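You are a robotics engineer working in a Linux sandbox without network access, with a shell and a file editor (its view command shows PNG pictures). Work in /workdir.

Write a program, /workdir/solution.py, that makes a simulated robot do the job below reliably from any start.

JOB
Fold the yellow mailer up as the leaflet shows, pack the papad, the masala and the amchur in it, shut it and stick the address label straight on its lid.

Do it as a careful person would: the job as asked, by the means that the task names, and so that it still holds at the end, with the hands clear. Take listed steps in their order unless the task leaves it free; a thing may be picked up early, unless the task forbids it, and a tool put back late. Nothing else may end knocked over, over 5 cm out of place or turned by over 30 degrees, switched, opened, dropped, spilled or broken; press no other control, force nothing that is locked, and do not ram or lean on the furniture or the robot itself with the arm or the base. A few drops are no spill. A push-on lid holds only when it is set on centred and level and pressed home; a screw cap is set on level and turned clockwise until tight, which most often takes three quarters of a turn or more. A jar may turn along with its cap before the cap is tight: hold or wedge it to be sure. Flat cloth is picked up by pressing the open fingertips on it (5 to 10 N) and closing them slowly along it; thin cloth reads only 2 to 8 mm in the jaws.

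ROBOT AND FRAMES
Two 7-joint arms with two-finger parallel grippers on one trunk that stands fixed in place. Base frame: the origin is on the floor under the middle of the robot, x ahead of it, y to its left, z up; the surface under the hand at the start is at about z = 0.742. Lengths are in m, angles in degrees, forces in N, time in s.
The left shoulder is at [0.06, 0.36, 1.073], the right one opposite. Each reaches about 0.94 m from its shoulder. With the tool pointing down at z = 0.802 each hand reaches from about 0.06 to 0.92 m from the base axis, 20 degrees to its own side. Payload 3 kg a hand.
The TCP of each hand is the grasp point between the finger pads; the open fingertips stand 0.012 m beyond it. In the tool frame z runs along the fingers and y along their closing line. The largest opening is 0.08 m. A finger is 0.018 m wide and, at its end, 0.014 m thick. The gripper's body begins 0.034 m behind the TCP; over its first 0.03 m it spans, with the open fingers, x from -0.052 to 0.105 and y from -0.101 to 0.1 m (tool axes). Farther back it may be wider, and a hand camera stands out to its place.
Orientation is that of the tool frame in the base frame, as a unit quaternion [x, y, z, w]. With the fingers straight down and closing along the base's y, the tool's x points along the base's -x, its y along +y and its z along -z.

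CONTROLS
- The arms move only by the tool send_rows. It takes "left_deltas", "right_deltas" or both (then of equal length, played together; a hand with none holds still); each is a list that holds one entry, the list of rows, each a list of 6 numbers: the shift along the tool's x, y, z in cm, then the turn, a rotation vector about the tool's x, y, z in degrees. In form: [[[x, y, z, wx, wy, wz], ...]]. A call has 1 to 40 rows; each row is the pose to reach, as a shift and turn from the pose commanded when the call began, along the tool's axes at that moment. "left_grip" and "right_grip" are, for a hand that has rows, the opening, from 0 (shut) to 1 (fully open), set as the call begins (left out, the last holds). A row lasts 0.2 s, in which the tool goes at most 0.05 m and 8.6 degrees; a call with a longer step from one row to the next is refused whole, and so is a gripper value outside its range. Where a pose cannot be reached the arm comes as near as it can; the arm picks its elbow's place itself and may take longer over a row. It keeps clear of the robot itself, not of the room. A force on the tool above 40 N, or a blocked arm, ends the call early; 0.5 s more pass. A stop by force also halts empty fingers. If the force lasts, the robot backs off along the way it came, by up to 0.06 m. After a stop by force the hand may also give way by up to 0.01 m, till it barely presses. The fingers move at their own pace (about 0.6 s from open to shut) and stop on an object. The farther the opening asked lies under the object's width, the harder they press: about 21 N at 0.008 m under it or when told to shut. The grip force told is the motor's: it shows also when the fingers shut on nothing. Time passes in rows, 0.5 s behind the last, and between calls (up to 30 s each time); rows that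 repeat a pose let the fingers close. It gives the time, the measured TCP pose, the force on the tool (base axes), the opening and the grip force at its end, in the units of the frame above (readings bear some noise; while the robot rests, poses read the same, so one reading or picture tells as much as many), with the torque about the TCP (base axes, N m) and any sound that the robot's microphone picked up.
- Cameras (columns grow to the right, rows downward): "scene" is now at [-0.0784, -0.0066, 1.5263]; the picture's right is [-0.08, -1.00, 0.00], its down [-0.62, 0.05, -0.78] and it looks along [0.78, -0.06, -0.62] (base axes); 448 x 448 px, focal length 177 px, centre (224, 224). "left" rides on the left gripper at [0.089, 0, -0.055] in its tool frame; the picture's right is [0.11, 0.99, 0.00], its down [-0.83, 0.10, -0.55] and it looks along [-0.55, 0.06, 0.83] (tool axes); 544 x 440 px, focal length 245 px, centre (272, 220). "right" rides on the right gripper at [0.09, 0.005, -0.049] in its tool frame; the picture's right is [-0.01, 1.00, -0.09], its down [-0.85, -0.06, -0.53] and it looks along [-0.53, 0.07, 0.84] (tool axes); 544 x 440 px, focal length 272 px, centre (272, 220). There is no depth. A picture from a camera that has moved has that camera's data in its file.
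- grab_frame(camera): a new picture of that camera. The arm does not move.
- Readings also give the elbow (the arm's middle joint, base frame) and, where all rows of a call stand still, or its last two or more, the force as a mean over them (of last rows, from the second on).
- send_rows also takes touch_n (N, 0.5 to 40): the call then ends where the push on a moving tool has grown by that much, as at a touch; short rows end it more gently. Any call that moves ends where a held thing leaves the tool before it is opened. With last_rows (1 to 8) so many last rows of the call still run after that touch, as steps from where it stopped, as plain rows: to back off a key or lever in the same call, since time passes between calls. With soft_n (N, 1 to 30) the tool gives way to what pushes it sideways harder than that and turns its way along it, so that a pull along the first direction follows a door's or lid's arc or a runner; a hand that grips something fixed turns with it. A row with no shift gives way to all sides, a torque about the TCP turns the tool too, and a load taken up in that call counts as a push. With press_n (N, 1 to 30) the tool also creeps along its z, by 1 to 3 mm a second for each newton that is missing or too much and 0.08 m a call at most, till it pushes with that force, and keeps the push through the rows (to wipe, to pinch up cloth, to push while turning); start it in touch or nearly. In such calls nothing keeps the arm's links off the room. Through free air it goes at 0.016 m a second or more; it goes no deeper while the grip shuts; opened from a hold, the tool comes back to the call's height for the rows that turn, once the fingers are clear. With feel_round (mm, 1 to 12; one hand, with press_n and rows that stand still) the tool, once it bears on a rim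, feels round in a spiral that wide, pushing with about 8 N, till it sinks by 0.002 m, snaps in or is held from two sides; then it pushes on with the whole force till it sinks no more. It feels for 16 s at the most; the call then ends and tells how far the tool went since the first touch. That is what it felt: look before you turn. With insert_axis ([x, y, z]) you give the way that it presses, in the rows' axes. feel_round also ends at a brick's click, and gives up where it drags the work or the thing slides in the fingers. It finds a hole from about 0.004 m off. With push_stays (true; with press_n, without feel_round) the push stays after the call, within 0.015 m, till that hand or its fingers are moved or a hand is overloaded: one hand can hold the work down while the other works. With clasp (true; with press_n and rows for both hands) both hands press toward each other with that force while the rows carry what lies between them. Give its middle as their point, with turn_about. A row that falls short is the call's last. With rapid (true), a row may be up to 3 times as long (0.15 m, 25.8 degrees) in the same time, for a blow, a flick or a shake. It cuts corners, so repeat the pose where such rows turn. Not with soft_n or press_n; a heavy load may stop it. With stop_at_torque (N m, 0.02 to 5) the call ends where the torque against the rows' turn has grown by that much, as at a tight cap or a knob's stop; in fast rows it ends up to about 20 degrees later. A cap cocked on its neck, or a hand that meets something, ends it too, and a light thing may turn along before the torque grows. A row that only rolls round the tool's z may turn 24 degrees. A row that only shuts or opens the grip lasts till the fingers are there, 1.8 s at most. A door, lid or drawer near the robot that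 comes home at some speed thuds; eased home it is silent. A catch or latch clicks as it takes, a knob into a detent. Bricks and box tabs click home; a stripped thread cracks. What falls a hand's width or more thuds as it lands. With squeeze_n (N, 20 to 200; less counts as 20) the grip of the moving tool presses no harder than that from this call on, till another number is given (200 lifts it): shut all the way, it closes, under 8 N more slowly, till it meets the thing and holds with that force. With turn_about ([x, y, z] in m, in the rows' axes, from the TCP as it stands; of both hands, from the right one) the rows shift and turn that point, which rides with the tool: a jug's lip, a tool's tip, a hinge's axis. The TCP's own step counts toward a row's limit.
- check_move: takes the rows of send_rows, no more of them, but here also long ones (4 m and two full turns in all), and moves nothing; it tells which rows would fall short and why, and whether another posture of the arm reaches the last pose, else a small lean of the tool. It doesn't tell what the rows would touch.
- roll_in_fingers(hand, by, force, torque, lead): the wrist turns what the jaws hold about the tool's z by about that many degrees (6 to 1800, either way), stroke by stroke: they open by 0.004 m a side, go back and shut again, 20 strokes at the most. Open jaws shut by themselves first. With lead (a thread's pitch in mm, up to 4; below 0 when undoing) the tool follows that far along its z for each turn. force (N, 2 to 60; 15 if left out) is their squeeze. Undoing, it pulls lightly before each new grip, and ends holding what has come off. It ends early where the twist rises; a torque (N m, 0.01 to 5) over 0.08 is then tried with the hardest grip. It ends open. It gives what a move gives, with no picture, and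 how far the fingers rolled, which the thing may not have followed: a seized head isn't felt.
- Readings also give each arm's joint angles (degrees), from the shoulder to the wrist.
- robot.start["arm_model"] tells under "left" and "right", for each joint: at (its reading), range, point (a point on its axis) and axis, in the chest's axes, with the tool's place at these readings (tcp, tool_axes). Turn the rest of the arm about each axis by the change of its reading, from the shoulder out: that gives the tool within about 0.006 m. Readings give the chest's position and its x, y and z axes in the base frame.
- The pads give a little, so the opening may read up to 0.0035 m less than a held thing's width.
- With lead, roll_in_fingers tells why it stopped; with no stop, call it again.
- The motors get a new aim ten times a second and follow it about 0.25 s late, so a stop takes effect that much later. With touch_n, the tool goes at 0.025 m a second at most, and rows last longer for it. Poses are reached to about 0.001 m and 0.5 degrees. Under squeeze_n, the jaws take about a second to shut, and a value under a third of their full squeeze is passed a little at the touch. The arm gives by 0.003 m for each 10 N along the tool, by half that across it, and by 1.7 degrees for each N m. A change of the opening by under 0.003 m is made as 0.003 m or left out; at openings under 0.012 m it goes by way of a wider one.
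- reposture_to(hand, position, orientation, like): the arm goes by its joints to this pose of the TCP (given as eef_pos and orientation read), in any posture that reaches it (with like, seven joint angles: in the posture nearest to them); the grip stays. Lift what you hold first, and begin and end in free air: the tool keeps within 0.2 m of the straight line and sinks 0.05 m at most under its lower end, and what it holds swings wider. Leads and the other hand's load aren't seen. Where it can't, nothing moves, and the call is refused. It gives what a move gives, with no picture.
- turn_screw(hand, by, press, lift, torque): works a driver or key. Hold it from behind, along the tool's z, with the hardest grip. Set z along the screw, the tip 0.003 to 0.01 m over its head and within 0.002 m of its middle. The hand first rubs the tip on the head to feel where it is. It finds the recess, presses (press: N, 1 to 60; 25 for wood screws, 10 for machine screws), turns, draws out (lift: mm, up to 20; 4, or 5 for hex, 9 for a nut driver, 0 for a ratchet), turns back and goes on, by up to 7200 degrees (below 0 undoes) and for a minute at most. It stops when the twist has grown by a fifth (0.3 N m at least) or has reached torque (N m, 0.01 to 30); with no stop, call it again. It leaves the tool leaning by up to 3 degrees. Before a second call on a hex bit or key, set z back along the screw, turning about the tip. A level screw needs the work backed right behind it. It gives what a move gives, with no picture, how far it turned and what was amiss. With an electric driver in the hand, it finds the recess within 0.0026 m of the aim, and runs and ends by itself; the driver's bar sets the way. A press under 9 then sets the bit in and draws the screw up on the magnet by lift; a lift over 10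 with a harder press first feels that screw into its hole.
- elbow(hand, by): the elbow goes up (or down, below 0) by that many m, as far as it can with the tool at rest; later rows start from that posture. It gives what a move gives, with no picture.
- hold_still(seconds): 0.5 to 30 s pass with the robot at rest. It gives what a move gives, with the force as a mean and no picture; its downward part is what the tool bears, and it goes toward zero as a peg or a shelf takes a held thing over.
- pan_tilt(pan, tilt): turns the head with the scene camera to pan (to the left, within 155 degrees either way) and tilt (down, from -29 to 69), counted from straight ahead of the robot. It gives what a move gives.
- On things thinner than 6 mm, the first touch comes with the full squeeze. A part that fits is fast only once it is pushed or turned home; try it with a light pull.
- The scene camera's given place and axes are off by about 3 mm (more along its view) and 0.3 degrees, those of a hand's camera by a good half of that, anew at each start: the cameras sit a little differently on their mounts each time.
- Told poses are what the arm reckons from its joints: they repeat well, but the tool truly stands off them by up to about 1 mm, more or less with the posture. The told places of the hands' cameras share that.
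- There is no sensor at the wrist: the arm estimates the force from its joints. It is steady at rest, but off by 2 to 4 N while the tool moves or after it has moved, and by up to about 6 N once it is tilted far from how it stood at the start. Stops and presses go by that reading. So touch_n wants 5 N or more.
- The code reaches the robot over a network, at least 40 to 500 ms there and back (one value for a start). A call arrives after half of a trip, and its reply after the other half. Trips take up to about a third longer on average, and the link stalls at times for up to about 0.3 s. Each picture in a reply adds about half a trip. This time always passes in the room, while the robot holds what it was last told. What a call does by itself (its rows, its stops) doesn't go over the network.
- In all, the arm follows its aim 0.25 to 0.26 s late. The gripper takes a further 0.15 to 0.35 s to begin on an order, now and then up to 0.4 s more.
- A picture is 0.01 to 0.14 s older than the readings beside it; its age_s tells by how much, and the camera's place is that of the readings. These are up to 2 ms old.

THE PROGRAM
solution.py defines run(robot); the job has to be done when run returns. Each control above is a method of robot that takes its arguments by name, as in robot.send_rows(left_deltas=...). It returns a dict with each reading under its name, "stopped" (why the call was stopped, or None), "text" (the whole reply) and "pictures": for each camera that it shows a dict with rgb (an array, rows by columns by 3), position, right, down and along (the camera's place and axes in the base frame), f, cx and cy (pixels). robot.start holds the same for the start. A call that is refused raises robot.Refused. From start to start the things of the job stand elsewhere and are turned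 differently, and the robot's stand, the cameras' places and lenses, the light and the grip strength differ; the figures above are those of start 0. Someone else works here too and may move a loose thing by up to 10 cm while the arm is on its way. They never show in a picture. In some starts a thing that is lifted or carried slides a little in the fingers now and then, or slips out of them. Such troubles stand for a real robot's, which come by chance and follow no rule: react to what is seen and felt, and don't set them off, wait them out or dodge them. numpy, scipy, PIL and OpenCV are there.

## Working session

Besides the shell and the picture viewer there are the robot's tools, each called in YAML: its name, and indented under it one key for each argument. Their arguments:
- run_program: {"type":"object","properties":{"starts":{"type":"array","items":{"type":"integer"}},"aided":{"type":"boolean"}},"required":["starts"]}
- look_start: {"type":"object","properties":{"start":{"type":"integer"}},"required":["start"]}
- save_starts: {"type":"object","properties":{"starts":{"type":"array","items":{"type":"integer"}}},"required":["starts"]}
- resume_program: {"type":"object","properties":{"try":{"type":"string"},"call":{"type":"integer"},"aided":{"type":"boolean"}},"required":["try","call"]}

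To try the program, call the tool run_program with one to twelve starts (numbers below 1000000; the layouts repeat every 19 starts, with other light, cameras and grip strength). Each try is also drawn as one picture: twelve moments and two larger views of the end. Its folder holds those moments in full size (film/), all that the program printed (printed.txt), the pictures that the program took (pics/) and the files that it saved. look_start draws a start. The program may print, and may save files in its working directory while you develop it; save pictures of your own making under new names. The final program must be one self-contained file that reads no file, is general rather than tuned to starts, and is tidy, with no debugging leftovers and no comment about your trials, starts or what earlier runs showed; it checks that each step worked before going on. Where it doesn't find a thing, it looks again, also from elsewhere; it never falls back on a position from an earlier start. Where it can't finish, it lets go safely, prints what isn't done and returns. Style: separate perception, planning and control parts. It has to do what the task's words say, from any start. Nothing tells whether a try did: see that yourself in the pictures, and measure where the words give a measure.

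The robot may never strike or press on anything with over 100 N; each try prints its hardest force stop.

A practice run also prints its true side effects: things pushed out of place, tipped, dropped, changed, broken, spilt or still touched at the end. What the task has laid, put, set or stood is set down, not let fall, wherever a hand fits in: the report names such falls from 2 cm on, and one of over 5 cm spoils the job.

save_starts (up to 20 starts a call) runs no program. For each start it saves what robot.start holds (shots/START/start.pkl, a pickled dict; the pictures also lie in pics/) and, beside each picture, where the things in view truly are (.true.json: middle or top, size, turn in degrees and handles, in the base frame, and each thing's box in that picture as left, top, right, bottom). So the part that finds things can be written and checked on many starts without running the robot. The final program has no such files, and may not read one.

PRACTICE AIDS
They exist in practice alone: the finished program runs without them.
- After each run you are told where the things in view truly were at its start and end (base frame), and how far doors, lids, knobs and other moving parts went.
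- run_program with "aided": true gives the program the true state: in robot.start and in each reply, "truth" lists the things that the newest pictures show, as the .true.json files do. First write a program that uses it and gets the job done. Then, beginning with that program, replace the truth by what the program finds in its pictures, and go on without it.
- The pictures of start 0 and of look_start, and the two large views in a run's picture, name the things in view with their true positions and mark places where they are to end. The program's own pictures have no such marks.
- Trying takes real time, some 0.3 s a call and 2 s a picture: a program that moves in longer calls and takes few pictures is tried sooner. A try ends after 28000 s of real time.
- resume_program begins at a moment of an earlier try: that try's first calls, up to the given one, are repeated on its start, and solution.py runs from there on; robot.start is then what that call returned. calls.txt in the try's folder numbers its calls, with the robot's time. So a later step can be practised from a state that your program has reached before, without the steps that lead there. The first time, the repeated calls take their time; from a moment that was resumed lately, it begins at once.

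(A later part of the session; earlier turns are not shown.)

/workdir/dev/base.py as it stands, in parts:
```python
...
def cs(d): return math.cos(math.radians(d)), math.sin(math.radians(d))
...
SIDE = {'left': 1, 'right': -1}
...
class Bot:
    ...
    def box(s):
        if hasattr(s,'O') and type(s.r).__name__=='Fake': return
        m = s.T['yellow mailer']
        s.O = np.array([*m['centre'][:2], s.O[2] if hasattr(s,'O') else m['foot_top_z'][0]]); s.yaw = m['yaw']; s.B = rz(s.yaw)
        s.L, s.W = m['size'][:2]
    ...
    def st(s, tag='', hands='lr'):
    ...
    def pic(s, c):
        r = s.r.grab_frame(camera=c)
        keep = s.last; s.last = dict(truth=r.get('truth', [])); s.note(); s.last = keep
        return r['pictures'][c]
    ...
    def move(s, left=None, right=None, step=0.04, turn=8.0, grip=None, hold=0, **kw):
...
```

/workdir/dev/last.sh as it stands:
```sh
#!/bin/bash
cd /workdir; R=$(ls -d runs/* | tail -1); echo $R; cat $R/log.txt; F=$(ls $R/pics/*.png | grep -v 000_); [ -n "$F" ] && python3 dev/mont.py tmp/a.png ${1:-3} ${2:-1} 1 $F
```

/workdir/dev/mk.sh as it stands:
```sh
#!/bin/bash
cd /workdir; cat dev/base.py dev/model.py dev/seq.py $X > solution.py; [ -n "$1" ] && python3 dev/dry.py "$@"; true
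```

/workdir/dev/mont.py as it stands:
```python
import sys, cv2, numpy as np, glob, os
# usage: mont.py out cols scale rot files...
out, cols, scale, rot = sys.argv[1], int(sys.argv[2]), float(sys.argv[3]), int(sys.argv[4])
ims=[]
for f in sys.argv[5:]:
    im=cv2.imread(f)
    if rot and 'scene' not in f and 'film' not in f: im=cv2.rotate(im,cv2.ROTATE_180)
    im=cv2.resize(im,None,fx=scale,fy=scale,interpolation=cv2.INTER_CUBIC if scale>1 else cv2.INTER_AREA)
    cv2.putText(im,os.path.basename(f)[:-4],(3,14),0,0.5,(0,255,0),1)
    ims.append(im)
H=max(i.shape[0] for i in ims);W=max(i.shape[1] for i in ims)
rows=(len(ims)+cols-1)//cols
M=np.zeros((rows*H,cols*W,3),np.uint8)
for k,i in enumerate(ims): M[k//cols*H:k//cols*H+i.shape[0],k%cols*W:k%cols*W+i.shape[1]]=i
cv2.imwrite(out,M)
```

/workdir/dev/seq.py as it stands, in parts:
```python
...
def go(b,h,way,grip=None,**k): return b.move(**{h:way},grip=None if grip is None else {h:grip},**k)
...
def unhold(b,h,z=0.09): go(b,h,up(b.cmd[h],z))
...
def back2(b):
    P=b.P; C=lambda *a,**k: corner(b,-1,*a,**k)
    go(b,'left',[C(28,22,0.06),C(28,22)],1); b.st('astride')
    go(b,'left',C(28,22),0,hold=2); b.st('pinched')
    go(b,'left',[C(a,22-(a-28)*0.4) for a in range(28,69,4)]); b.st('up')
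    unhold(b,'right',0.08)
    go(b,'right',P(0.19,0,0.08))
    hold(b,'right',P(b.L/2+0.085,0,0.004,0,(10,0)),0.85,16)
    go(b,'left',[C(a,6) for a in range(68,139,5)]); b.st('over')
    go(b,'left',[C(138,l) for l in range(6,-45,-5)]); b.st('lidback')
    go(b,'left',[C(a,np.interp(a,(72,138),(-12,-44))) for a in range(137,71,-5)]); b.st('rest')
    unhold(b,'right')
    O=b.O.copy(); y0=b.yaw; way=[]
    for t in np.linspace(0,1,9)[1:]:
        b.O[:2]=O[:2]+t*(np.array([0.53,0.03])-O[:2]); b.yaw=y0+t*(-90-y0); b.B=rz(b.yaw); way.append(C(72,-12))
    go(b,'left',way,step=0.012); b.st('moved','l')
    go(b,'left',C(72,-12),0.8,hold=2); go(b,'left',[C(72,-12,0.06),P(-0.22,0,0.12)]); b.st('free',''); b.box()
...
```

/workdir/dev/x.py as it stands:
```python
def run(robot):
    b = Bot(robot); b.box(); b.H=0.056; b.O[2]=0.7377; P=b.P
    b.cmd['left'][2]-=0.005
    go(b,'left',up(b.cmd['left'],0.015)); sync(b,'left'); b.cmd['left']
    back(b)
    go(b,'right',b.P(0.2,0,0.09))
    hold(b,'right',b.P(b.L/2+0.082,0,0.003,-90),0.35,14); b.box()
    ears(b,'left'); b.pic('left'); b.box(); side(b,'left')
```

```bash
cd /workdir && X=dev/x.py J=1 dev/mk.sh 3 runs/023_start3 23 | head -60; cat runs/023_start3/log.txt
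```

```text
1 ([30, 28, -1, 129, 25, 32, 39], np.float64(1.31)) ([-31, 10, 44, 146, 5, 31, -112], np.float64(1.37))
2 ([15, 12, -5, 141, 2, 27, -31], np.float64(1.36)) ([-31, 10, 44, 146, 5, 31, -112], np.float64(1.37))
3 ([15, 12, -5, 141, 2, 27, -31], np.float64(1.36)) ([18, 42, 17, 108, -16, 43, 13], np.float64(1.25))
4 ([15, 12, -5, 141, 2, 27, -31], np.float64(1.36)) ([19, 43, 16, 107, -17, 42, 13], np.float64(1.25))
5 ([13, 41, -4, 110, 4, 28, -32], np.float64(1.26)) ([19, 43, 16, 107, -17, 42, 13], np.float64(1.25))
6 ([14, 41, -4, 111, 4, 27, -32], np.float64(1.26)) ([19, 43, 16, 107, -17, 42, 13], np.float64(1.25))
7 ([15, 34, -5, 115, 4, 31, -31], np.float64(1.29)) ([19, 43, 16, 107, -17, 42, 13], np.float64(1.25))
8 ([13, 36, -5, 111, 4, 33, -32], np.float64(1.28)) ([19, 43, 16, 107, -17, 42, 13], np.float64(1.25))
9 ([13, 41, -4, 110, 4, 28, -33], np.float64(1.26)) ([19, 43, 16, 107, -17, 42, 13], np.float64(1.25))
10 ([-22, 20, 40, 138, 26, 9, -69], np.float64(1.35)) ([19, 43, 16, 107, -17, 42, 13], np.float64(1.25))
11 ([0, 35, 11, 120, 14, 16, -50], np.float64(1.29)) ([19, 43, 16, 107, -17, 42, 13], np.float64(1.25))
12 ([-8, 28, 12, 125, 16, 19, -57], np.float64(1.31)) ([19, 43, 16, 107, -17, 42, 13], np.float64(1.25))
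13 ([-33, 41, 42, 119, 52, 41, -84], np.float64(1.27)) ([19, 43, 16, 107, -17, 42, 13], np.float64(1.25))
14 ([-33, 41, 42, 119, 52, 41, -84], np.float64(1.27)) ([19, 43, 16, 107, -17, 42, 13], np.float64(1.25))
15 ([-38, 27, 58, 135, 74, 18, -109], np.float64(1.33)) ([19, 43, 16, 107, -17, 42, 13], np.float64(1.25))
16 ([-38, 27, 58, 135, 74, 18, -109], np.float64(1.33)) ([17, 34, 19, 110, -14, 49, 12], np.float64(1.29))
17 ([-38, 27, 58, 135, 74, 18, -109], np.float64(1.33)) ([6, 31, 17, 116, -15, 35, 0], np.float64(1.3))
18 ([-38, 27, 58, 135, 74, 18, -109], np.float64(1.33)) ([-13, 47, 34, 112, -27, 33, -85], np.float64(1.24))
19 ([-38, 27, 58, 135, 74, 18, -109], np.float64(1.33)) ([-12, 48, 33, 111, -28, 33, -85], np.float64(1.23))
20 ([-9, 13, 39, 137, 156, 13, -192], np.float64(1.37)) ([-12, 48, 33, 111, -28, 33, -85], np.float64(1.23))
call 20 back2+8: 197 ('fing', 'pilot') row 9/29 left unreachable
21 ([-16, 17, 48, 138, 143, 12, -175], np.float64(1.36)) ([-12, 48, 33, 111, -28, 33, -85], np.float64(1.23))
call 21 back2+9: 196 ('fing', 'box') row 9/11 left unreachable
22 ([-41, 33, 55, 131, 58, 29, -91], np.float64(1.31)) ([-12, 48, 33, 111, -28, 33, -85], np.float64(1.23))
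23 ([-41, 33, 55, 131, 58, 29, -91], np.float64(1.31)) ([-18, 38, 41, 115, -22, 40, -87], np.float64(1.29))
24 ([-22, 49, 41, 97, 24, 60, -80], np.float64(1.23)) ([-18, 38, 41, 115, -22, 40, -87], np.float64(1.29))
25 ([-22, 49, 41, 97, 24, 60, -80], np.float64(1.23)) ([-18, 38, 41, 115, -22, 40, -87], np.float64(1.29))
26 ([-2, 10, 15, 141, -5, 30, 17], np.float64(1.37)) ([-18, 38, 41, 115, -22, 40, -87], np.float64(1.29))
27 ([-2, 10, 15, 141, -5, 30, 17], np.float64(1.37)) ([6, 17, 15, 136, -9, 27, 29], np.float64(1.35))
28 ([-2, 10, 15, 141, -5, 30, 17], np.float64(1.37)) ([13, 31, 10, 131, -16, 19, 36], np.float64(1.3))
29 ([-2, 10, 15, 141, -5, 30, 17], np.float64(1.37)) ([13, 33, 9, 130, -16, 18, 37], np.float64(1.3))
30 ([7, 19, 8, 152, -15, 10, 29], np.float64(1.35)) ([13, 33, 9, 130, -16, 18, 37], np.float64(1.3))
31 ([14, 23, 11, 138, -13, 20, 36], np.float64(1.33)) ([13, 33, 9, 130, -16, 18, 37], np.float64(1.3))
32 ([9, 21, 10, 144, -13, 16, 31], np.float64(1.34)) ([13, 33, 9, 130, -16, 18, 37], np.float64(1.3))
33 ([4, 19, 10, 147, -13, 14, 26], np.float64(1.34)) ([13, 33, 9, 130, -16, 18, 37], np.float64(1.3))
34 ([31, 36, -21, 134, -21, -13, 39], np.float64(1.28)) ([13, 33, 9, 130, -16, 18, 37], np.float64(1.3))
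35 ([16, 29, 7, 128, -12, 21, 33], np.float64(1.31)) ([13, 33, 9, 130, -16, 18, 37], np.float64(1.3))
36 ([30, 30, -15, 137, -24, -3, 43], np.float64(1.31)) ([13, 33, 9, 130, -16, 18, 37], np.float64(1.3))
37 ([24, 29, -14, 139, -26, -5, 40], np.float64(1.31)) ([13, 33, 9, 130, -16, 18, 37], np.float64(1.3))
38 ([24, 29, -14, 139, -26, -5, 40], np.float64(1.31)) ([13, 30, 10, 131, -16, 20, 36], np.float64(1.31))
39 ([24, 29, -14, 139, -26, -5, 40], np.float64(1.31)) ([16, 37, 15, 117, -11, 35, 38], np.float64(1.28))
40 ([24, 29, -14, 139, -26, -5, 40], np.float64(1.31)) ([17, 39, 15, 116, -11, 34, 39], np.float64(1.27))
41 ([-4, 26, 8, 142, -22, 13, 25], np.float64(1.32)) ([17, 39, 15, 116, -11, 34, 39], np.float64(1.27))
42 ([-3, 27, 8, 142, -22, 12, 26], np.float64(1.32)) ([17, 39, 15, 116, -11, 34, 39], np.float64(1.27))
43 ([-6, 20, 13, 144, -18, 17, 24], np.float64(1.34)) ([17, 39, 15, 116, -11, 34, 39], np.float64(1.27))
44 ([-8, 20, 13, 144, -18, 17, 21], np.float64(1.34)) ([17, 39, 15, 116, -11, 34, 39], np.float64(1.27))
45 ([-4, 27, 8, 142, -22, 12, 25], np.float64(1.32)) ([17, 39, 15, 116, -11, 34, 39], np.float64(1.27))
46 ([-5, 15, 17, 144, -14, 23, 24], np.float64(1.36)) ([17, 39, 15, 116, -11, 34, 39], np.float64(1.27))
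47 ([-3, 16, 18, 143, -14, 23, 27], np.float64(1.36)) ([17, 39, 15, 116, -11, 34, 39], np.float64(1.27))
48 ([-20, 19, 41, 142, 19, 18, 1], np.float64(1.35)) ([17, 39, 15, 116, -11, 34, 39], np.float64(1.27))
49 ([-2, 18, 15, 143, -16, 21, 27], np.float64(1.35)) ([17, 39, 15, 116, -11, 34, 39], np.float64(1.27))
50 ([-2, 18, 15, 143, -16, 21, 27], np.float64(1.35)) ([16, 37, 15, 117, -11, 35, 38], np.float64(1.28))
51 ([-2, 18, 15, 143, -16, 21, 27], np.float64(1.35)) ([13, 31, 10, 131, -16, 19, 37], np.float64(1.3))
52 ([-2, 18, 15, 143, -16, 21, 27], np.float64(1.35)) ([13, 33, 9, 130, -16, 18, 37], np.float64(1.3))
53 ([-19, 19, 40, 142, 20, 18, 1], np.float64(1.35)) ([13, 33, 9, 130, -16, 18, 37], np.float64(1.3))
54 ([-15, 22, 39, 140, 18, 15, 4], np.float64(1.34)) ([13, 33, 9, 130, -16, 18, 37], np.float64(1.3))
55 ([-1, 25, 27, 138, 11, 14, 13], np.float64(1.33)) ([13, 33, 9, 130, -16, 18, 37], np.float64(1.3))
56 ([8, 24, 19, 136, 5, 16, 21], np.float64(1.33)) ([13, 33, 9, 130, -16, 18, 37], np.float64(1.3))
57 ([15, 25, 12, 135, -2, 18, 27], np.float64(1.33)) ([13, 33, 9, 130, -16, 18, 37], np.float64(1.3))
58 ([22, 27, 6, 133, -7, 21, 35], np.float64(1.32)) ([13, 33, 9, 130, -16, 18, 37], np.float64(1.3))
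[5] dragged l:-84.2,34.0,4.4 F-0.4,3.5,9.6 w8 r:84.2,-32.0,3.9 F0.0,-4.3,7.9 w9 M1,2,1 y-10 t0 |
[9] hold l:-34.6,15.5,5.2 F-3.8,-5.3,17.2 w80 M0,0,1 y0 t0 |
[14] pried l:-34.2,16.2,5.2 F-1.8,4.1,14.5 w80 r:36.5,-157.5,17.7 F3.1,-9.3,3.8 w79 M1,1,1 y1 t0 | f=17
[15] off M1,1,1 y1 t0 | f=8
[18] hold l:-75.2,15.3,4.8 F-5.0,-3.1,18.6 w80 M0,0,1 y0 t0 | f=8
[21] front l:-74.4,15.8,5.0 F-0.9,5.0,15.4 w80 r:59.1,-76.1,32.1 F-3.0,-2.5,6.7 w80 M0,2,1 y1 t0 | f=135
[22] rel M0,2,1 y1 t0 | f=70
[26] hold r:60.1,-4.4,3.6 F1.6,-5.6,16.0 w80 M0,-1,1 y0 t0 | f=70
[29] pried l:-115.4,236.5,50.1 F-4.5,6.0,2.3 w79 r:60.1,-4.5,3.6 F2.2,-4.7,15.9 w80 M0,-1,1 y0 t0 | b=14 f=70 llw=4 l=9
[30] off M0,-1,1 y0 t0 | b=2 f=70
[32] back l:-95.3,176.6,114.2 F-2.8,2.0,2.5 w80 r:60.8,-4.4,3.8 F3.1,-3.6,15.6 w80 M0,-1,1 y-1 t0 | b=36 f=70 llw=5 l=39
[33] rel M0,-1,1 y0 t0 | b=10 f=70 llw=2 l=22
[37] hold r:173.0,0.4,3.7 F-2.3,-4.1,11.9 w68 M3,-7,1 y0 t0 | l=16
[38] back l:-98.1,12.3,90.5 F0.5,1.3,2.7 w80 r:171.0,7.0,3.6 F2.5,-5.4,13.5 w68 M2,-1,1 y1 t0 | llw=8
[39] rel M2,-1,1 y1 t0 | l=20
[45] dragged l:-174.2,0.1,4.2 F-0.6,-4.0,9.2 w8 r:173.9,2.0,3.9 F1.1,3.1,7.5 w7 M1,-5,1 y6 t0 |
[49] hold r:163.1,0.5,2.2 F1.7,-2.2,13.6 w44 M0,0,1 y0 t0 |
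[51] ear l:-111.5,-34.5,39.6 F0.2,-0.2,0.7 w80 M0,2,1 y0 t0 | lfe=146
[52] rel M0,2,1 y0 t0 | lfe=75
[55] ear l:-112.0,47.1,43.3 F-0.9,-1.2,0.0 w80 M10,2,2 y-2 t0 | lbe=122
[56] rel M10,2,1 y-2 t0 | lbe=61
[61] hold r:84.3,0.6,3.4 F3.2,-2.2,14.0 w80 M-1,0,1 y0 t0 | b=51 f=63
[64] pried l:-249.0,-19.6,39.9 F-6.6,0.8,2.5 w79 r:84.2,0.7,3.4 F3.2,-2.1,14.3 w80 M-1,0,1 y0 t0 | b=51 f=63 li=12 lt=13
[65] off M-1,0,1 y0 t0 | b=51 f=63
[67] side50 l:-218.2,-20.5,77.5 F-0.7,-0.4,1.6 w80 M-1,0,1 y0 t0 | b=51 f=63 li=14 lo=31 lt=19
[69] side90 l:-125.1,-20.4,93.0 F-0.8,0.3,1.2 w45 M-1,0,1 y0 t0 | lbe=70 lfe=75 li=12 lo=63 lt=42
[70] rel l:-216.9,-20.2,59.2 F0.9,0.4,0.6 w45 M-1,0,1 y0 t0 | b=50 f=63 li=2 lo=26 lt=21
[73] hold r:163.1,-0.1,2.2 F3.0,-4.1,16.8 w44 M1,1,1 y0 t0 | lbe=61 lfe=75 lo=25 lt=20
[74] side90 l:-125.0,-20.1,92.6 F-2.1,0.9,0.1 w45 M0,1,2 y0 t1 | lbe=75 lfe=79 li=6 lo=70 lt=33
[75] roll45 l:-92.8,-20.4,80.8 F-0.7,0.4,0.9 w45 M0,1,1 y1 t0 | lbe=86 lfe=86 li=11 lo=84 lt=42
[76] roll90 l:-75.3,-19.8,53.6 F1.2,-0.7,9.1 w45 M0,1,1 y1 t0 | lbe=93 lfe=92 li=73 lo=91 lt=21
[77] roll l:-68.6,-11.4,52.5 F-8.1,-14.0,33.8 w45 M1,7,1 y-1 t0 | lbe=100 lfe=104 li=77 lo=97 lt=17
STOP in row 2 (left hand): the force on the tool passed its limit at 46 N (the readings are from after the stop); the commanded pose is now the mea
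[78] roll l:-62.9,-9.4,55.4 F1.9,0.5,9.8 w35 M3,9,1 y-1 t0 | lbe=102 lfe=106 li=74 lo=97 lt=19
STOP in row 8 (left hand): the force on the tool passed its limit at 46 N (the readings are from after the stop); the commanded pose is now the mea
[79] roll l:-63.5,-8.2,55.6 F3.0,0.1,6.3 w34 M3,10,1 y-1 t0 | lbe=102 lfe=104 li=75 lo=97 lt=20
STOP in row 10 (left hand): the force on the tool passed its limit at 42 N (the readings are from after the stop); the commanded pose is now the me
[80] roll l:-68.1,-6.2,58.0 F-1.7,0.0,10.1 w37 M5,11,1 y-1 t0 | lbe=90 lfe=88 li=74 lo=88 lt=27
STOP in row 10 (left hand): the force on the tool passed its limit at 43 N (the readings are from after the stop); the commanded pose is now the me
[81] shut l:-72.9,-4.4,60.8 F-1.0,-0.0,6.2 w25 M10,12,1 y-2 t0 | lbe=101 lfe=102 li=70 lo=96 lt=28
[82] open l:-71.4,-4.0,62.3 F-0.0,-0.2,1.3 w40 M12,12,1 y-1 t0 | lbe=90 lfe=88 li=68 lo=88 lt=27
[83]  M13,12,1 y-1 t0 | lfe=75 li=54 lo=53 lt=21
```

```bash
cd /workdir && ls runs/023_start3 runs/004_start0/pics; cat shots/3/pics/000_scene.true.json | python3 -c "
import json,sys
for t in json.load(sys.stdin)['things']: print({k:v for k,v in t.items() if k!='box'})"
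```

```text
runs/004_start0/pics:
000_left.json
000_left.png
000_right.json
000_right.png
000_scene.json
000_scene.png
002_right.json
002_right.png
005_right.json
005_right.png
007_right.json
007_right.png
009_right.json
009_right.png
012_right.json
012_right.png
014_right.json
014_right.png
016_right.json
016_right.png
019_right.json
019_right.png
021_right.json
021_right.png
024_right.json
024_right.png
026_right.json
026_right.png
029_right.json
029_right.png
031_right.json
031_right.png
034_right.json
034_right.png
036_left.json
036_left.png
039_left.json
039_left.png
041_left.json
041_left.png
044_left.json
044_left.png
046_left.json
046_left.png

runs/023_start3:
calls.txt
film
film.png
log.txt
pics
printed.txt
raw.jsonl
solution.py
{'name': 'yellow mailer', 'centre': [0.543, 0.049, 0.739], 'size': [0.177, 0.106, 0.003], 'yaw': -89.0, 'tilt': 0, 'foot_top_z': [0.737, 0.74]}
{'name': 'papad', 'centre': [0.458, 0.416, 0.747], 'size': [0.083, 0.039, 0.019], 'yaw': 4.0, 'tilt': 0, 'foot_top_z': [0.737, 0.756]}
{'name': 'yellow mailer inside', 'top': [0.547, 0.049, 0.74], 'size': [0.132, 0.079], 'yaw': -89.0}
{'name': 'masala', 'centre': [0.639, 0.458, 0.747], 'size': [0.07, 0.037, 0.019], 'yaw': 0.0, 'tilt': 0, 'foot_top_z': [0.737, 0.757]}
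{'name': 'amchur', 'centre': [0.612, 0.359, 0.747], 'size': [0.062, 0.041, 0.02], 'yaw': 178.0, 'tilt': 0, 'foot_top_z': [0.737, 0.757]}
{'name': 'address label', 'centre': [0.703, -0.347, 0.813], 'size': [0.05, 0.075, 0.0], 'yaw': -51.0, 'tilt': 0, 'foot_top_z': [0.812, 0.813]}
{'name': 'yellow mailer right inner wall', 'centre': [0.546, -0.129, 0.739], 'handles': [[0.546, -0.148, 0.739]], 'moves': 'turns', 'axis': [-1.0, -0.02, 0.0], 'pivot': [0.546, -0.102, 0.739], 'now': -0.0, 'shut_open': [90.0, 0.0]}
{'name': 'yellow mailer right wall top', 'centre': [0.546, -0.098, 0.739], 'moves': 'turns', 'axis': [-1.0, -0.02, 0.0], 'pivot': [0.545, -0.095, 0.739], 'now': -0.0, 'shut_open': [90.0, 0.0]}
{'name': 'yellow mailer right outer wall', 'centre': [0.545, -0.067, 0.739], 'moves': 'turns', 'axis': [-1.0, -0.02, 0.0], 'pivot': [0.545, -0.039, 0.739], 'now': -0.0, 'shut_open': [90.0, 0.0]}
{'name': 'yellow mailer right back ear', 'centre': [0.624, -0.058, 0.739], 'handles': [[0.621, -0.075, 0.739]], 'moves': 'turns', 'axis': [-1.0, -0.02, 0.0], 'pivot': [0.626, -0.035, 0.739], 'now': 0.0, 'shut_open': [90.0, 0.0]}
{'name': 'yellow mailer right front ear', 'centre': [0.466, -0.06, 0.739], 'handles': [[0.469, -0.078, 0.739]], 'moves': 'turns', 'axis': [-1.0, -0.02, 0.0], 'pivot': [0.463, -0.037, 0.739], 'now': -0.0, 'shut_open': [90.0, 0.0]}
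{'name': 'yellow mailer right lid wing', 'centre': [0.705, -0.046, 0.739], 'handles': [[0.716, -0.064, 0.739]], 'moves': 'turns', 'axis': [-1.0, -0.02, 0.0], 'pivot': [0.703, -0.025, 0.739], 'now': 0.0, 'shut_open': [90.0, 0.0]}
{'name': 'yellow mailer back wall', 'centre': [0.624, 0.05, 0.739], 'moves': 'turns', 'axis': [0.02, -1.0, 0.0], 'pivot': [0.596, 0.05, 0.739], 'now': -0.0, 'shut_open': [90.0, 0.0]}
{'name': 'yellow mailer front wall', 'centre': [0.463, 0.048, 0.739], 'moves': 'turns', 'axis': [-0.02, 1.0, 0.0], 'pivot': [0.49, 0.048, 0.739], 'now': 0.0, 'shut_open': [90.0, 0.0]}
{'name': 'yellow mailer lid', 'centre': [0.703, 0.052, 0.739], 'moves': 'turns', 'axis': [0.02, -1.0, 0.0], 'pivot': [0.652, 0.051, 0.739], 'now': -0.0, 'shut_open': [90.0, 0.0]}
{'name': 'label feeder', 'centre': [0.738, -0.319, 0.775], 'size': [0.12, 0.118, 0.075], 'yaw': -51.0, 'tilt': 0, 'foot_top_z': [0.737, 0.812]}
```

```bash
cd /workdir && python3 dev/mont.py tmp/a.png 3 1 1 runs/004_start0/pics/0{02,05,07,09,12,14}_right.png
```

```text
(no output)
```

View /workdir/tmp/a.png

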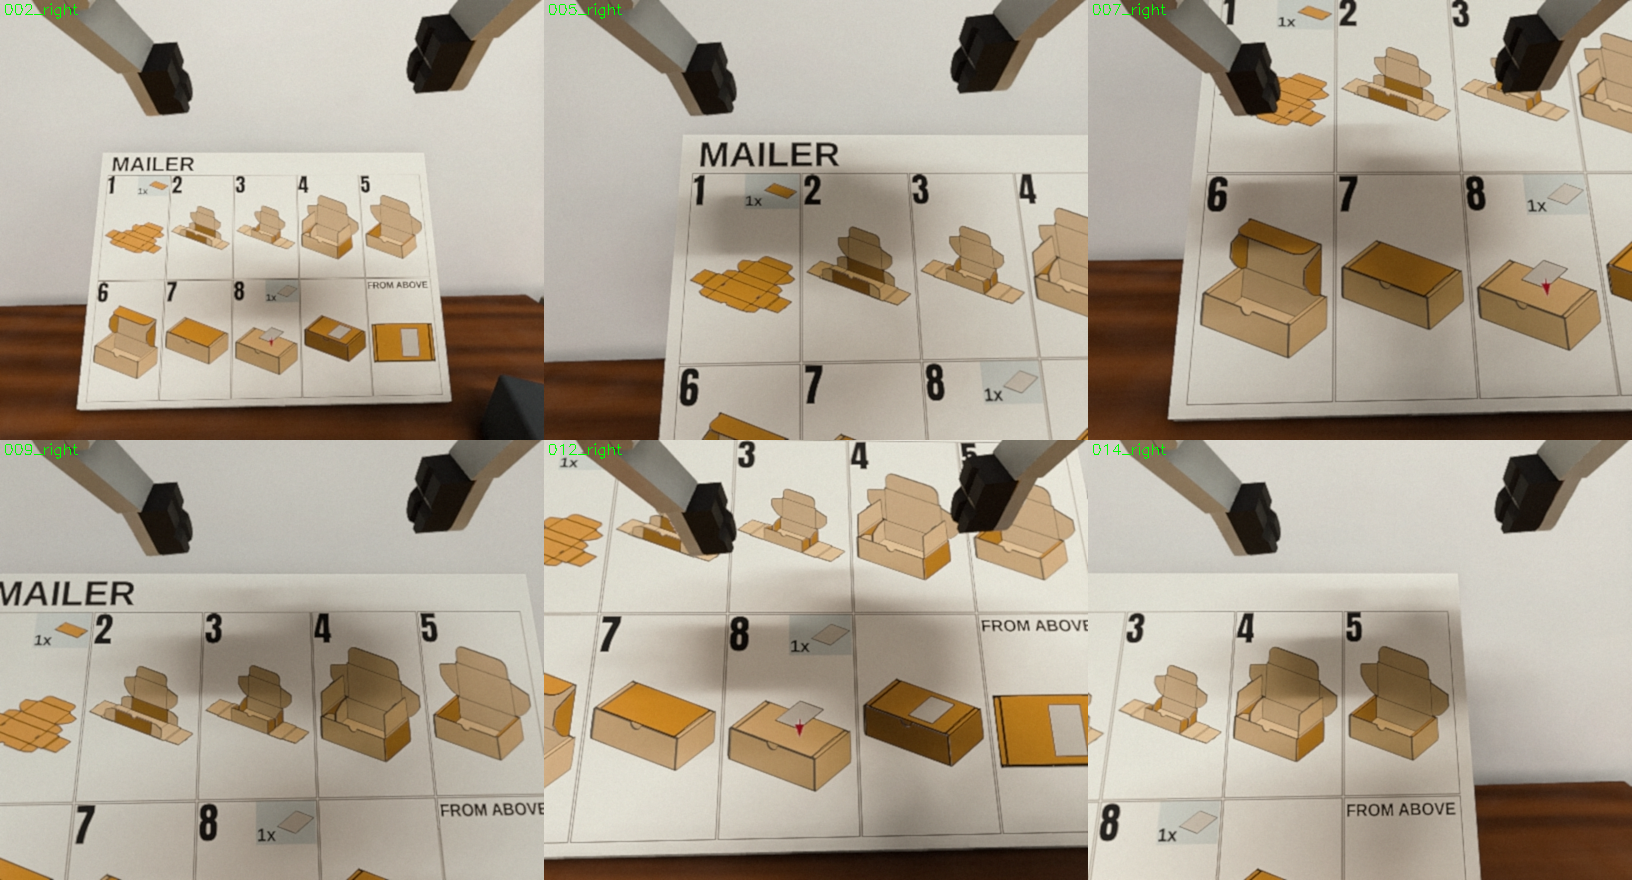

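View /workdir/runs/023_start3/film.png

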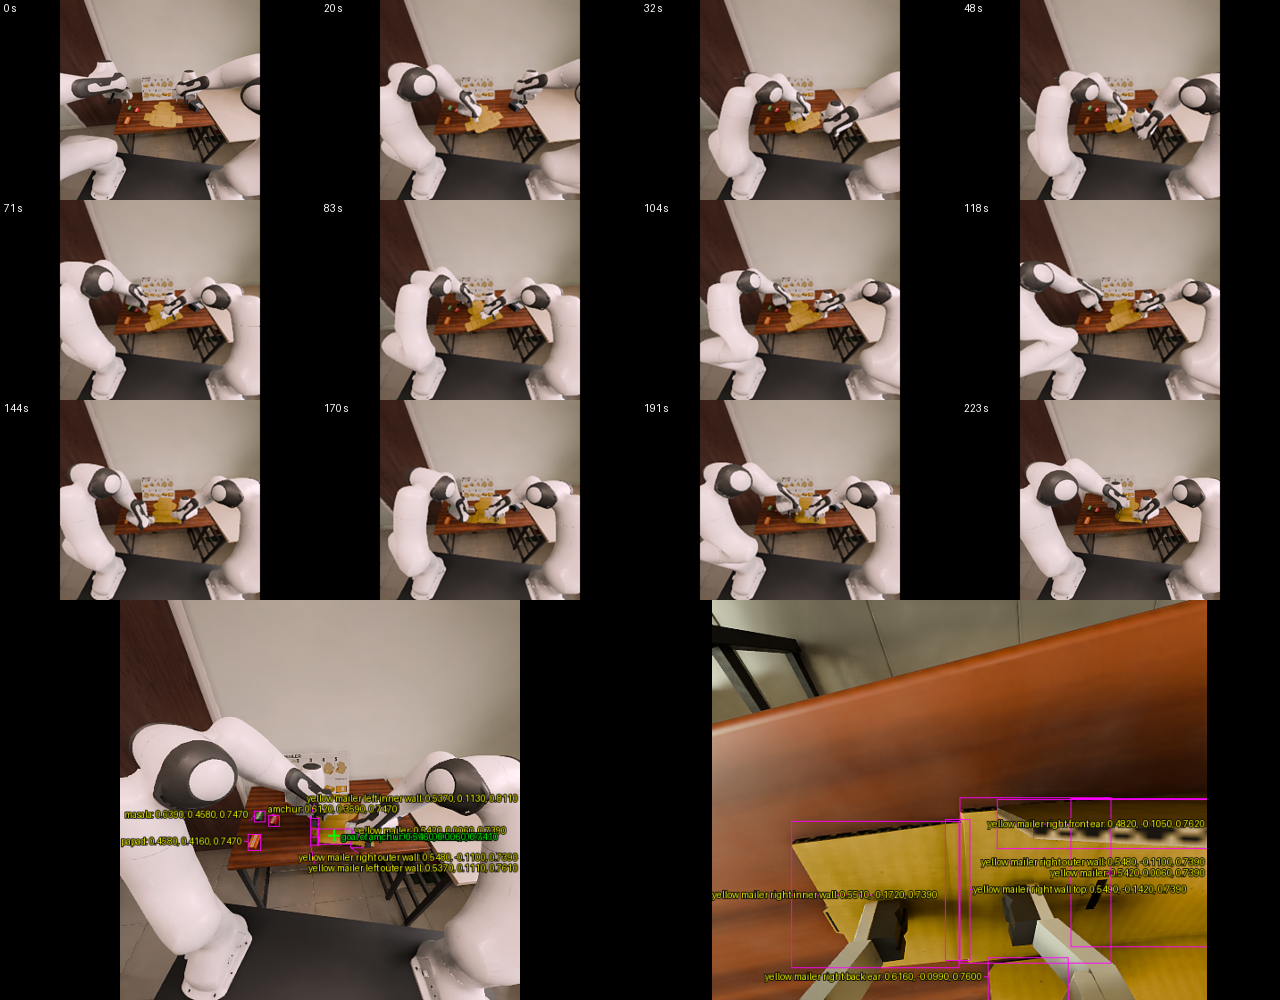

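```bash
cd /workdir && python3 - <<'E'
s=open('dev/seq.py').read()
old=s[s.index("    go(b,'left',[C(a,6) for a in range(68,139,5)])"):s.index("    unhold(b,'right')\n    O=b.O")]
new='''    line=lambda p,q,n: [C(*x) for x in np.linspace(p,q,n+1)[1:]]
    go(b,'left',line((68,6),(90,2),5)+line((90,2),(68,-30),8)); b.st('lidback')
    go(b,'left',line((68,-30),(137,-40),16)); b.st('over')
    go(b,'left',line((137,-40),(72,-12),12)); b.st('rest')
'''
s=s.replace(old,new)
open('dev/seq.py','w').write(s)
E
X=dev/x.py dev/mk.sh 3 runs/023_start3 23
```

```text
time 165 calls 63
```

resume_program:
  try: "runs/023_start3"
  call: 23
  aided: true

```text
start 3: the program ran to its end; ended at 231 s after 67 calls; force stops 0; side effects: parcel right side is still touched; parcel right roll is still touched; parcel right inner is still touched; picture: runs/024_start3/film.png
truly, at the start (base frame, m): yellow mailer middle [0.543, 0.049, 0.739], turned -89.0 degrees; papad middle [0.458, 0.416, 0.747], turned 4.0 degrees; yellow mailer inside top [0.547, 0.049, 0.74], turned -89.0 degrees; masala middle [0.639, 0.458, 0.747], turned 0.0 degrees; amchur middle [0.612, 0.359, 0.747], turned 178.0 degrees; address label middle [0.703, -0.347, 0.813], turned -51.0 degrees; yellow mailer right inner wall middle [0.546, -0.129, 0.739], turned to -0.0 degrees (shut 90.0, open 0.0); yellow mailer right wall top middle [0.546, -0.098, 0.739], turned to -0.0 degrees (shut 90.0, open 0.0); yellow mailer right outer wall middle [0.545, -0.067, 0.739], turned to -0.0 degrees (shut 90.0, open 0.0); yellow mailer right back ear middle [0.624, -0.058, 0.739], turned to 0.0 degrees (shut 90.0, open 0.0); yellow mailer right front ear middle [0.466, -0.06, 0.739], turned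 to -0.0 degrees (shut 90.0, open 0.0); yellow mailer right lid wing middle [0.705, -0.046, 0.739], turned to 0.0 degrees (shut 90.0, open 0.0); yellow mailer back wall middle [0.624, 0.05, 0.739], turned to -0.0 degrees (shut 90.0, open 0.0); yellow mailer front wall middle [0.463, 0.048, 0.739], turned to 0.0 degrees (shut 90.0, open 0.0); yellow mailer lid middle [0.703, 0.052, 0.739], turned to -0.0 degrees (shut 90.0, open 0.0); label feeder middle [0.738, -0.319, 0.775], turned -51.0 degrees
truly, at the end (base frame, m): yellow mailer middle [0.517, 0.019, 0.739], turned -53.0 degrees; papad middle [0.458, 0.416, 0.747], turned 4.0 degrees; yellow mailer inside top [0.521, 0.021, 0.741], turned -53.0 degrees; masala middle [0.639, 0.458, 0.747], turned 0.0 degrees; amchur middle [0.612, 0.359, 0.747], turned 178.0 degrees; address label middle [0.703, -0.347, 0.813], turned -51.0 degrees; yellow mailer right wall top middle [0.605, -0.1, 0.739], turned to 0.1 degrees (shut 90.0, open 0.0); yellow mailer right inner wall middle [0.623, -0.124, 0.739], turned to -0.1 degrees (shut 90.0, open 0.0); yellow mailer right outer wall middle [0.587, -0.075, 0.739], turned to -0.0 degrees (shut 90.0, open 0.0); yellow mailer right front ear middle [0.531, -0.105, 0.764], turned to -1.2 degrees (shut 90.0, open 0.0); yellow mailer left front ear middle [0.43, 0.067, 0.771], turned to 74.3 degrees (shut 90.0, open 0.0); yellow mailer right back ear middle [0.644, -0.022, 0.749], turned to 0.0 degrees (shut 90.0, open 0.0); yellow mailer left outer wall middle [0.448, 0.112, 0.741], turned to 3.2 degrees (shut 90.0, open 0.0); yellow mailer left wall top middle [0.429, 0.137, 0.743], turned to 6.8 degrees (shut 90.0, open 0.0); yellow mailer left back ear middle [0.515, 0.152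, 0.749], turned to 0.0 degrees (shut 90.0, open 0.0); yellow mailer front wall middle [0.467, -0.018, 0.765], turned to 69.8 degrees (shut 90.0, open 0.0)
truly, parts that move: yellow mailer right inner wall turns from 90 (shut) to 0 (open) degrees: -0 at the start, -0.1 to 0.1 on the way, -0.1 at the end; yellow mailer right wall top turns from 90 (shut) to 0 (open) degrees: -0 at the start, -0.2 to 0.1 on the way, 0.1 at the end; yellow mailer right outer wall turns from 90 (shut) to 0 (open) degrees: -0 at the start, -0 to 0.2 on the way, -0 at the end; yellow mailer right back ear turns from 90 (shut) to 0 (open) degrees: 0 at the start, 0 to 0 on the way, 0 at the end; yellow mailer right front ear turns from 90 (shut) to 0 (open) degrees: -0 at the start, -1.3 to -0 on the way, -1.2 at the end; yellow mailer right lid wing turns from 90 (shut) to 0 (open) degrees: 0 at the start, 0 to 0 on the way, -0 at the end; yellow mailer back wall turns from 90 (shut) to 0 (open) degrees: -0 at the start, -0 to 66.5 on the way, 22.3 at the end; yellow mailer front wall turns from 90 (shut) to 0 (open) degrees: 0 at the start, 0 to 135.3 on the way, 69.8 at the end
```

```bash
cd /workdir; dev/last.sh
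```

```text
runs/024_start3
[4] hold r:59.8,-4.2,3.7 F1.3,-5.2,15.8 w80 M0,-1,1 y0 t0 | f=70
[7] pried l:-111.4,231.0,49.0 F0.5,-0.7,0.6 w80 r:60.4,-4.3,3.7 F2.3,-3.8,15.4 w80 M0,-1,1 y0 t0 | b=3 f=70
[8] off M0,-1,1 y0 t0 | b=3 f=70
[10] back l:-92.8,148.2,127.6 F-0.1,2.5,2.0 w80 r:60.6,-4.1,3.7 F2.5,-3.2,14.9 w80 M0,-1,1 y0 t0 | b=66 f=70 llw=4 l=11
[11] rel M0,-1,1 y0 t0 | b=24 f=70
[13] astride l:-63.7,161.7,95.6 F0.3,4.1,0.5 w80 r:60.6,-4.1,3.7 F2.3,-3.5,15.2 w80 M0,-1,1 y0 t0 | b=20 f=70
[14] pinched l:-62.0,158.1,95.0 F2.4,2.7,0.3 w0 r:60.5,-4.0,3.7 F2.3,-3.2,15.1 w80 M0,-1,1 y0 t0 | b=20 f=70
[15] up l:-62.4,97.5,137.4 F-0.1,1.5,0.6 w0 r:60.5,-4.0,3.7 F2.4,-2.2,13.7 w80 M0,-1,1 y0 t0 | b=20 f=70
[19] hold r:173.4,0.4,3.8 F1.1,-5.0,13.6 w68 M1,-1,1 y0 t0 | b=22
[20] lidback l:-61.7,142.9,107.6 F1.3,1.9,0.1 w0 r:172.7,1.8,3.8 F-0.3,-0.7,13.1 w68 M1,1,1 y0 t0 | b=22
[21] over l:-62.8,1.7,125.9 F-0.4,1.1,1.6 w0 r:172.7,1.8,3.8 F-0.4,-0.2,13.0 w68 M1,1,1 y0 t0 | f=70
[22] rest l:-62.0,113.0,130.8 F1.2,2.2,-0.5 w0 r:172.7,1.8,3.8 F-0.1,-1.0,13.7 w68 M1,1,1 y0 t0 | b=22
[24] moved l:-61.9,113.3,130.2 F0.2,3.1,0.1 w0 M-1,-15,1 y32 t0 | b=22
[26] free M-1,-15,1 y32 t0 |
[29] hold r:170.8,0.4,2.3 F1.1,-4.6,9.5 w28 M0,0,1 y0 t0 | f=70
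[31] ear l:-111.2,-32.6,39.1 F-0.7,-0.5,1.2 w80 M4,6,1 y-2 t0 | f=66 lfe=146
[32] rel M4,6,1 y-2 t0 | lfe=75
[35] ear l:-111.6,32.8,39.3 F-0.9,-0.1,0.5 w80 M3,6,1 y-2 t0 | lfe=75
[36] rel M3,6,1 y-2 t0 | lfe=75
[41] hold r:85.0,0.5,3.5 F2.2,-3.7,11.3 w80 M0,0,1 y0 t0 | b=22 f=61
[44] pried l:-246.6,-19.3,39.3 F-0.6,-0.1,1.4 w80 r:84.9,1.0,3.5 F2.6,-1.4,11.7 w80 M1,1,1 y0 t0 | b=22 f=61
[45] off M1,1,1 y0 t0 | b=22 f=61
[47] side50 l:-216.5,-19.9,76.8 F-0.0,-0.7,-0.1 w80 M4,1,1 y1 t0 | b=22 f=61 lo=3 lt=7
[49] side90 l:-119.2,-19.7,93.4 F-0.7,2.0,-0.1 w36 M4,1,1 y1 t0 | f=61 lfe=75 lo=3 lt=7
[50] rel l:-211.6,-20.1,58.1 F0.6,-0.5,0.2 w36 M4,1,1 y1 t0 | b=22 f=61 lo=3 lt=7
[53] hold r:170.2,0.1,2.1 F-0.9,-2.5,11.1 w28 M7,0,1 y2 t0 | lfe=75 lo=3 lt=7
[54] side90 l:-119.9,-19.8,93.2 F-0.3,-0.6,-0.8 w36 M0,0,1 y0 t0 | lfe=75 lo=3 lt=7
[55] roll45 l:-90.1,-19.6,82.3 F-0.3,0.7,0.5 w36 M0,0,1 y0 t0 | f=61 lfe=75 lo=3 lt=7
[56] roll90 l:-76.0,-19.5,59.2 F0.1,1.6,3.1 w36 M0,0,1 y0 t0 | f=61 lfe=73 lo=3 lt=7
[57] roll110 l:-78.0,-18.7,52.2 F-1.6,2.8,6.4 w36 M1,-3,1 y1 t0 | f=69 lfe=68 lo=3 lt=7
[58] roll130 l:-82.2,-20.2,42.6 F-0.4,-0.1,1.8 w36 M1,-4,1 y2 t0 | f=70 lfe=61 lo=3 lt=7
[59] roll l:-76.7,-19.1,33.1 F-2.4,1.6,3.4 w36 M0,-7,1 y3 t0 | f=77 lfe=64 lo=3 lt=7
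[61] roll l:-80.1,-19.7,28.9 F-1.1,-0.5,0.3 w24 M1,-9,1 y4 t0 | lfe=66 lo=3 lt=7
[62] roll l:-80.5,-19.7,23.0 F-1.6,0.8,2.1 w24 M1,-9,1 y4 t0 | lfe=66 lo=3 lt=7
[64] shut l:-85.0,-20.2,21.1 F0.5,1.5,-0.6 w0 M1,-11,1 y5 t0 | lfe=74 lo=3 lt=7
[65] open l:-85.0,-20.3,21.2 F0.7,1.2,-0.5 w40 M1,-11,1 y5 t0 | lfe=74 lo=3 lt=7
[66]  M1,-11,1 y5 t0 | f=70 lfe=74 lo=3 lt=7
```

```bash
cd /workdir && ls -la --time-style=full-iso runs/024_start3 runs/024_start3/pics runs/024_start3/film | cut -c25-; cat runs/024_start3/printed.txt; head -30 runs/024_start3/calls.txt | cut -c1-150
```

```text
t    4096 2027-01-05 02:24:21.227158788 +0000 .
t    4096 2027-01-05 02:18:39.963144394 +0000 ..
t    1847 1970-01-01 00:00:00.000000000 +0000 calls.txt
t    4096 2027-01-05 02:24:21.187158787 +0000 film
t 1088468 1970-01-01 00:00:00.000000000 +0000 film.png
t    2866 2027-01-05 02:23:54.055157642 +0000 log.txt
t    4096 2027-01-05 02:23:54.795516270 +0000 pics
t       0 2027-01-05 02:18:40.287144408 +0000 printed.txt
t  258921 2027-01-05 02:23:54.807157674 +0000 raw.jsonl
t   17418 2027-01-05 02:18:39.976570844 +0000 solution.py



   4096 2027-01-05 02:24:21.187158787 +0000 .
   4096 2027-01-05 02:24:21.227158788 +0000 ..
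 186609 1970-01-01 00:00:00.000000000 +0000 00_0s.png
 164799 1970-01-01 00:00:00.000000000 +0000 01_20s.png
 163636 1970-01-01 00:00:00.000000000 +0000 02_37s.png
 164082 1970-01-01 00:00:00.000000000 +0000 03_48s.png
 162257 1970-01-01 00:00:00.000000000 +0000 04_68s.png
 162612 1970-01-01 00:00:00.000000000 +0000 05_86s.png
 164103 1970-01-01 00:00:00.000000000 +0000 06_104s.png
 165445 1970-01-01 00:00:00.000000000 +0000 07_126s.png
 163752 1970-01-01 00:00:00.000000000 +0000 08_149s.png
 163377 1970-01-01 00:00:00.000000000 +0000 09_169s.png
 164974 1970-01-01 00:00:00.000000000 +0000 10_200s.png
 183284 1970-01-01 00:00:00.000000000 +0000 11_231s.png



   4096 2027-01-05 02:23:54.795516270 +0000 .
   4096 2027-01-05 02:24:21.227158788 +0000 ..
    198 1970-01-01 00:00:00.000000000 +0000 087_left.json
 335281 1970-01-01 00:00:00.000000000 +0000 087_left.png
    195 1970-01-01 00:00:00.000000000 +0000 113_left.json
 336523 1970-01-01 00:00:00.000000000 +0000 113_left.png
    199 1970-01-01 00:00:00.000000000 +0000 117_left.json
 334877 1970-01-01 00:00:00.000000000 +0000 117_left.png
    199 1970-01-01 00:00:00.000000000 +0000 121_left.json
 344928 1970-01-01 00:00:00.000000000 +0000 121_left.png
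1 2.5 s send_rows
2 6.7 s send_rows
3 8.4 s send_rows
4 10.2 s send_rows
5 13.6 s send_rows
6 15.6 s send_rows
7 19.6 s send_rows
8 24.4 s send_rows
9 26.6 s send_rows
10 27.5 s send_rows
11 31.8 s send_rows
12 34.6 s send_rows
13 37.1 s send_rows
14 41.7 s send_rows
15 43.3 s send_rows
16 44.5 s send_rows
17 46.3 s send_rows
18 48.5 s send_rows
19 49.4 s send_rows
20 51.0 s send_rows
21 57.4 s send_rows
22 60.2 s send_rows
23 62.5 s send_rows
24 63.7 s send_rows
25 67.9 s send_rows
26 72.5 s send_rows
27 74.7 s send_rows
28 77.7 s send_rows
29 80.2 s send_rows
30 84.6 s send_rows
```

```bash
cd /workdir && cat > dev/x.py <<'E'
def run(robot):
    b = Bot(robot); b.box()
    S=lambda h: np.array([0.52,0.22*SIDE[h],1.09,0,10,0.])
    b.move(left=S('left'),right=S('right'))
    b.pic('left'); b.pic('right'); b.pic('scene')
    c=np.mean([b.T[k]['centre'] for k in ('papad','masala','amchur') if k in b.T],0)
    l=np.array(b.T['address label']['centre']); y=b.T['address label']['yaw']+90
    d=np.array(cs(y))
    b.move(left=np.array([c[0],c[1],0.92,0,15,0.]),right=np.array([*(l[:2]+d*0.03),l[2]+0.09,y,*(d*15)]))
    b.pic('left'); b.pic('right')
E
X=dev/x.py dev/mk.sh 3
```

```text
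time 5 calls 2
```

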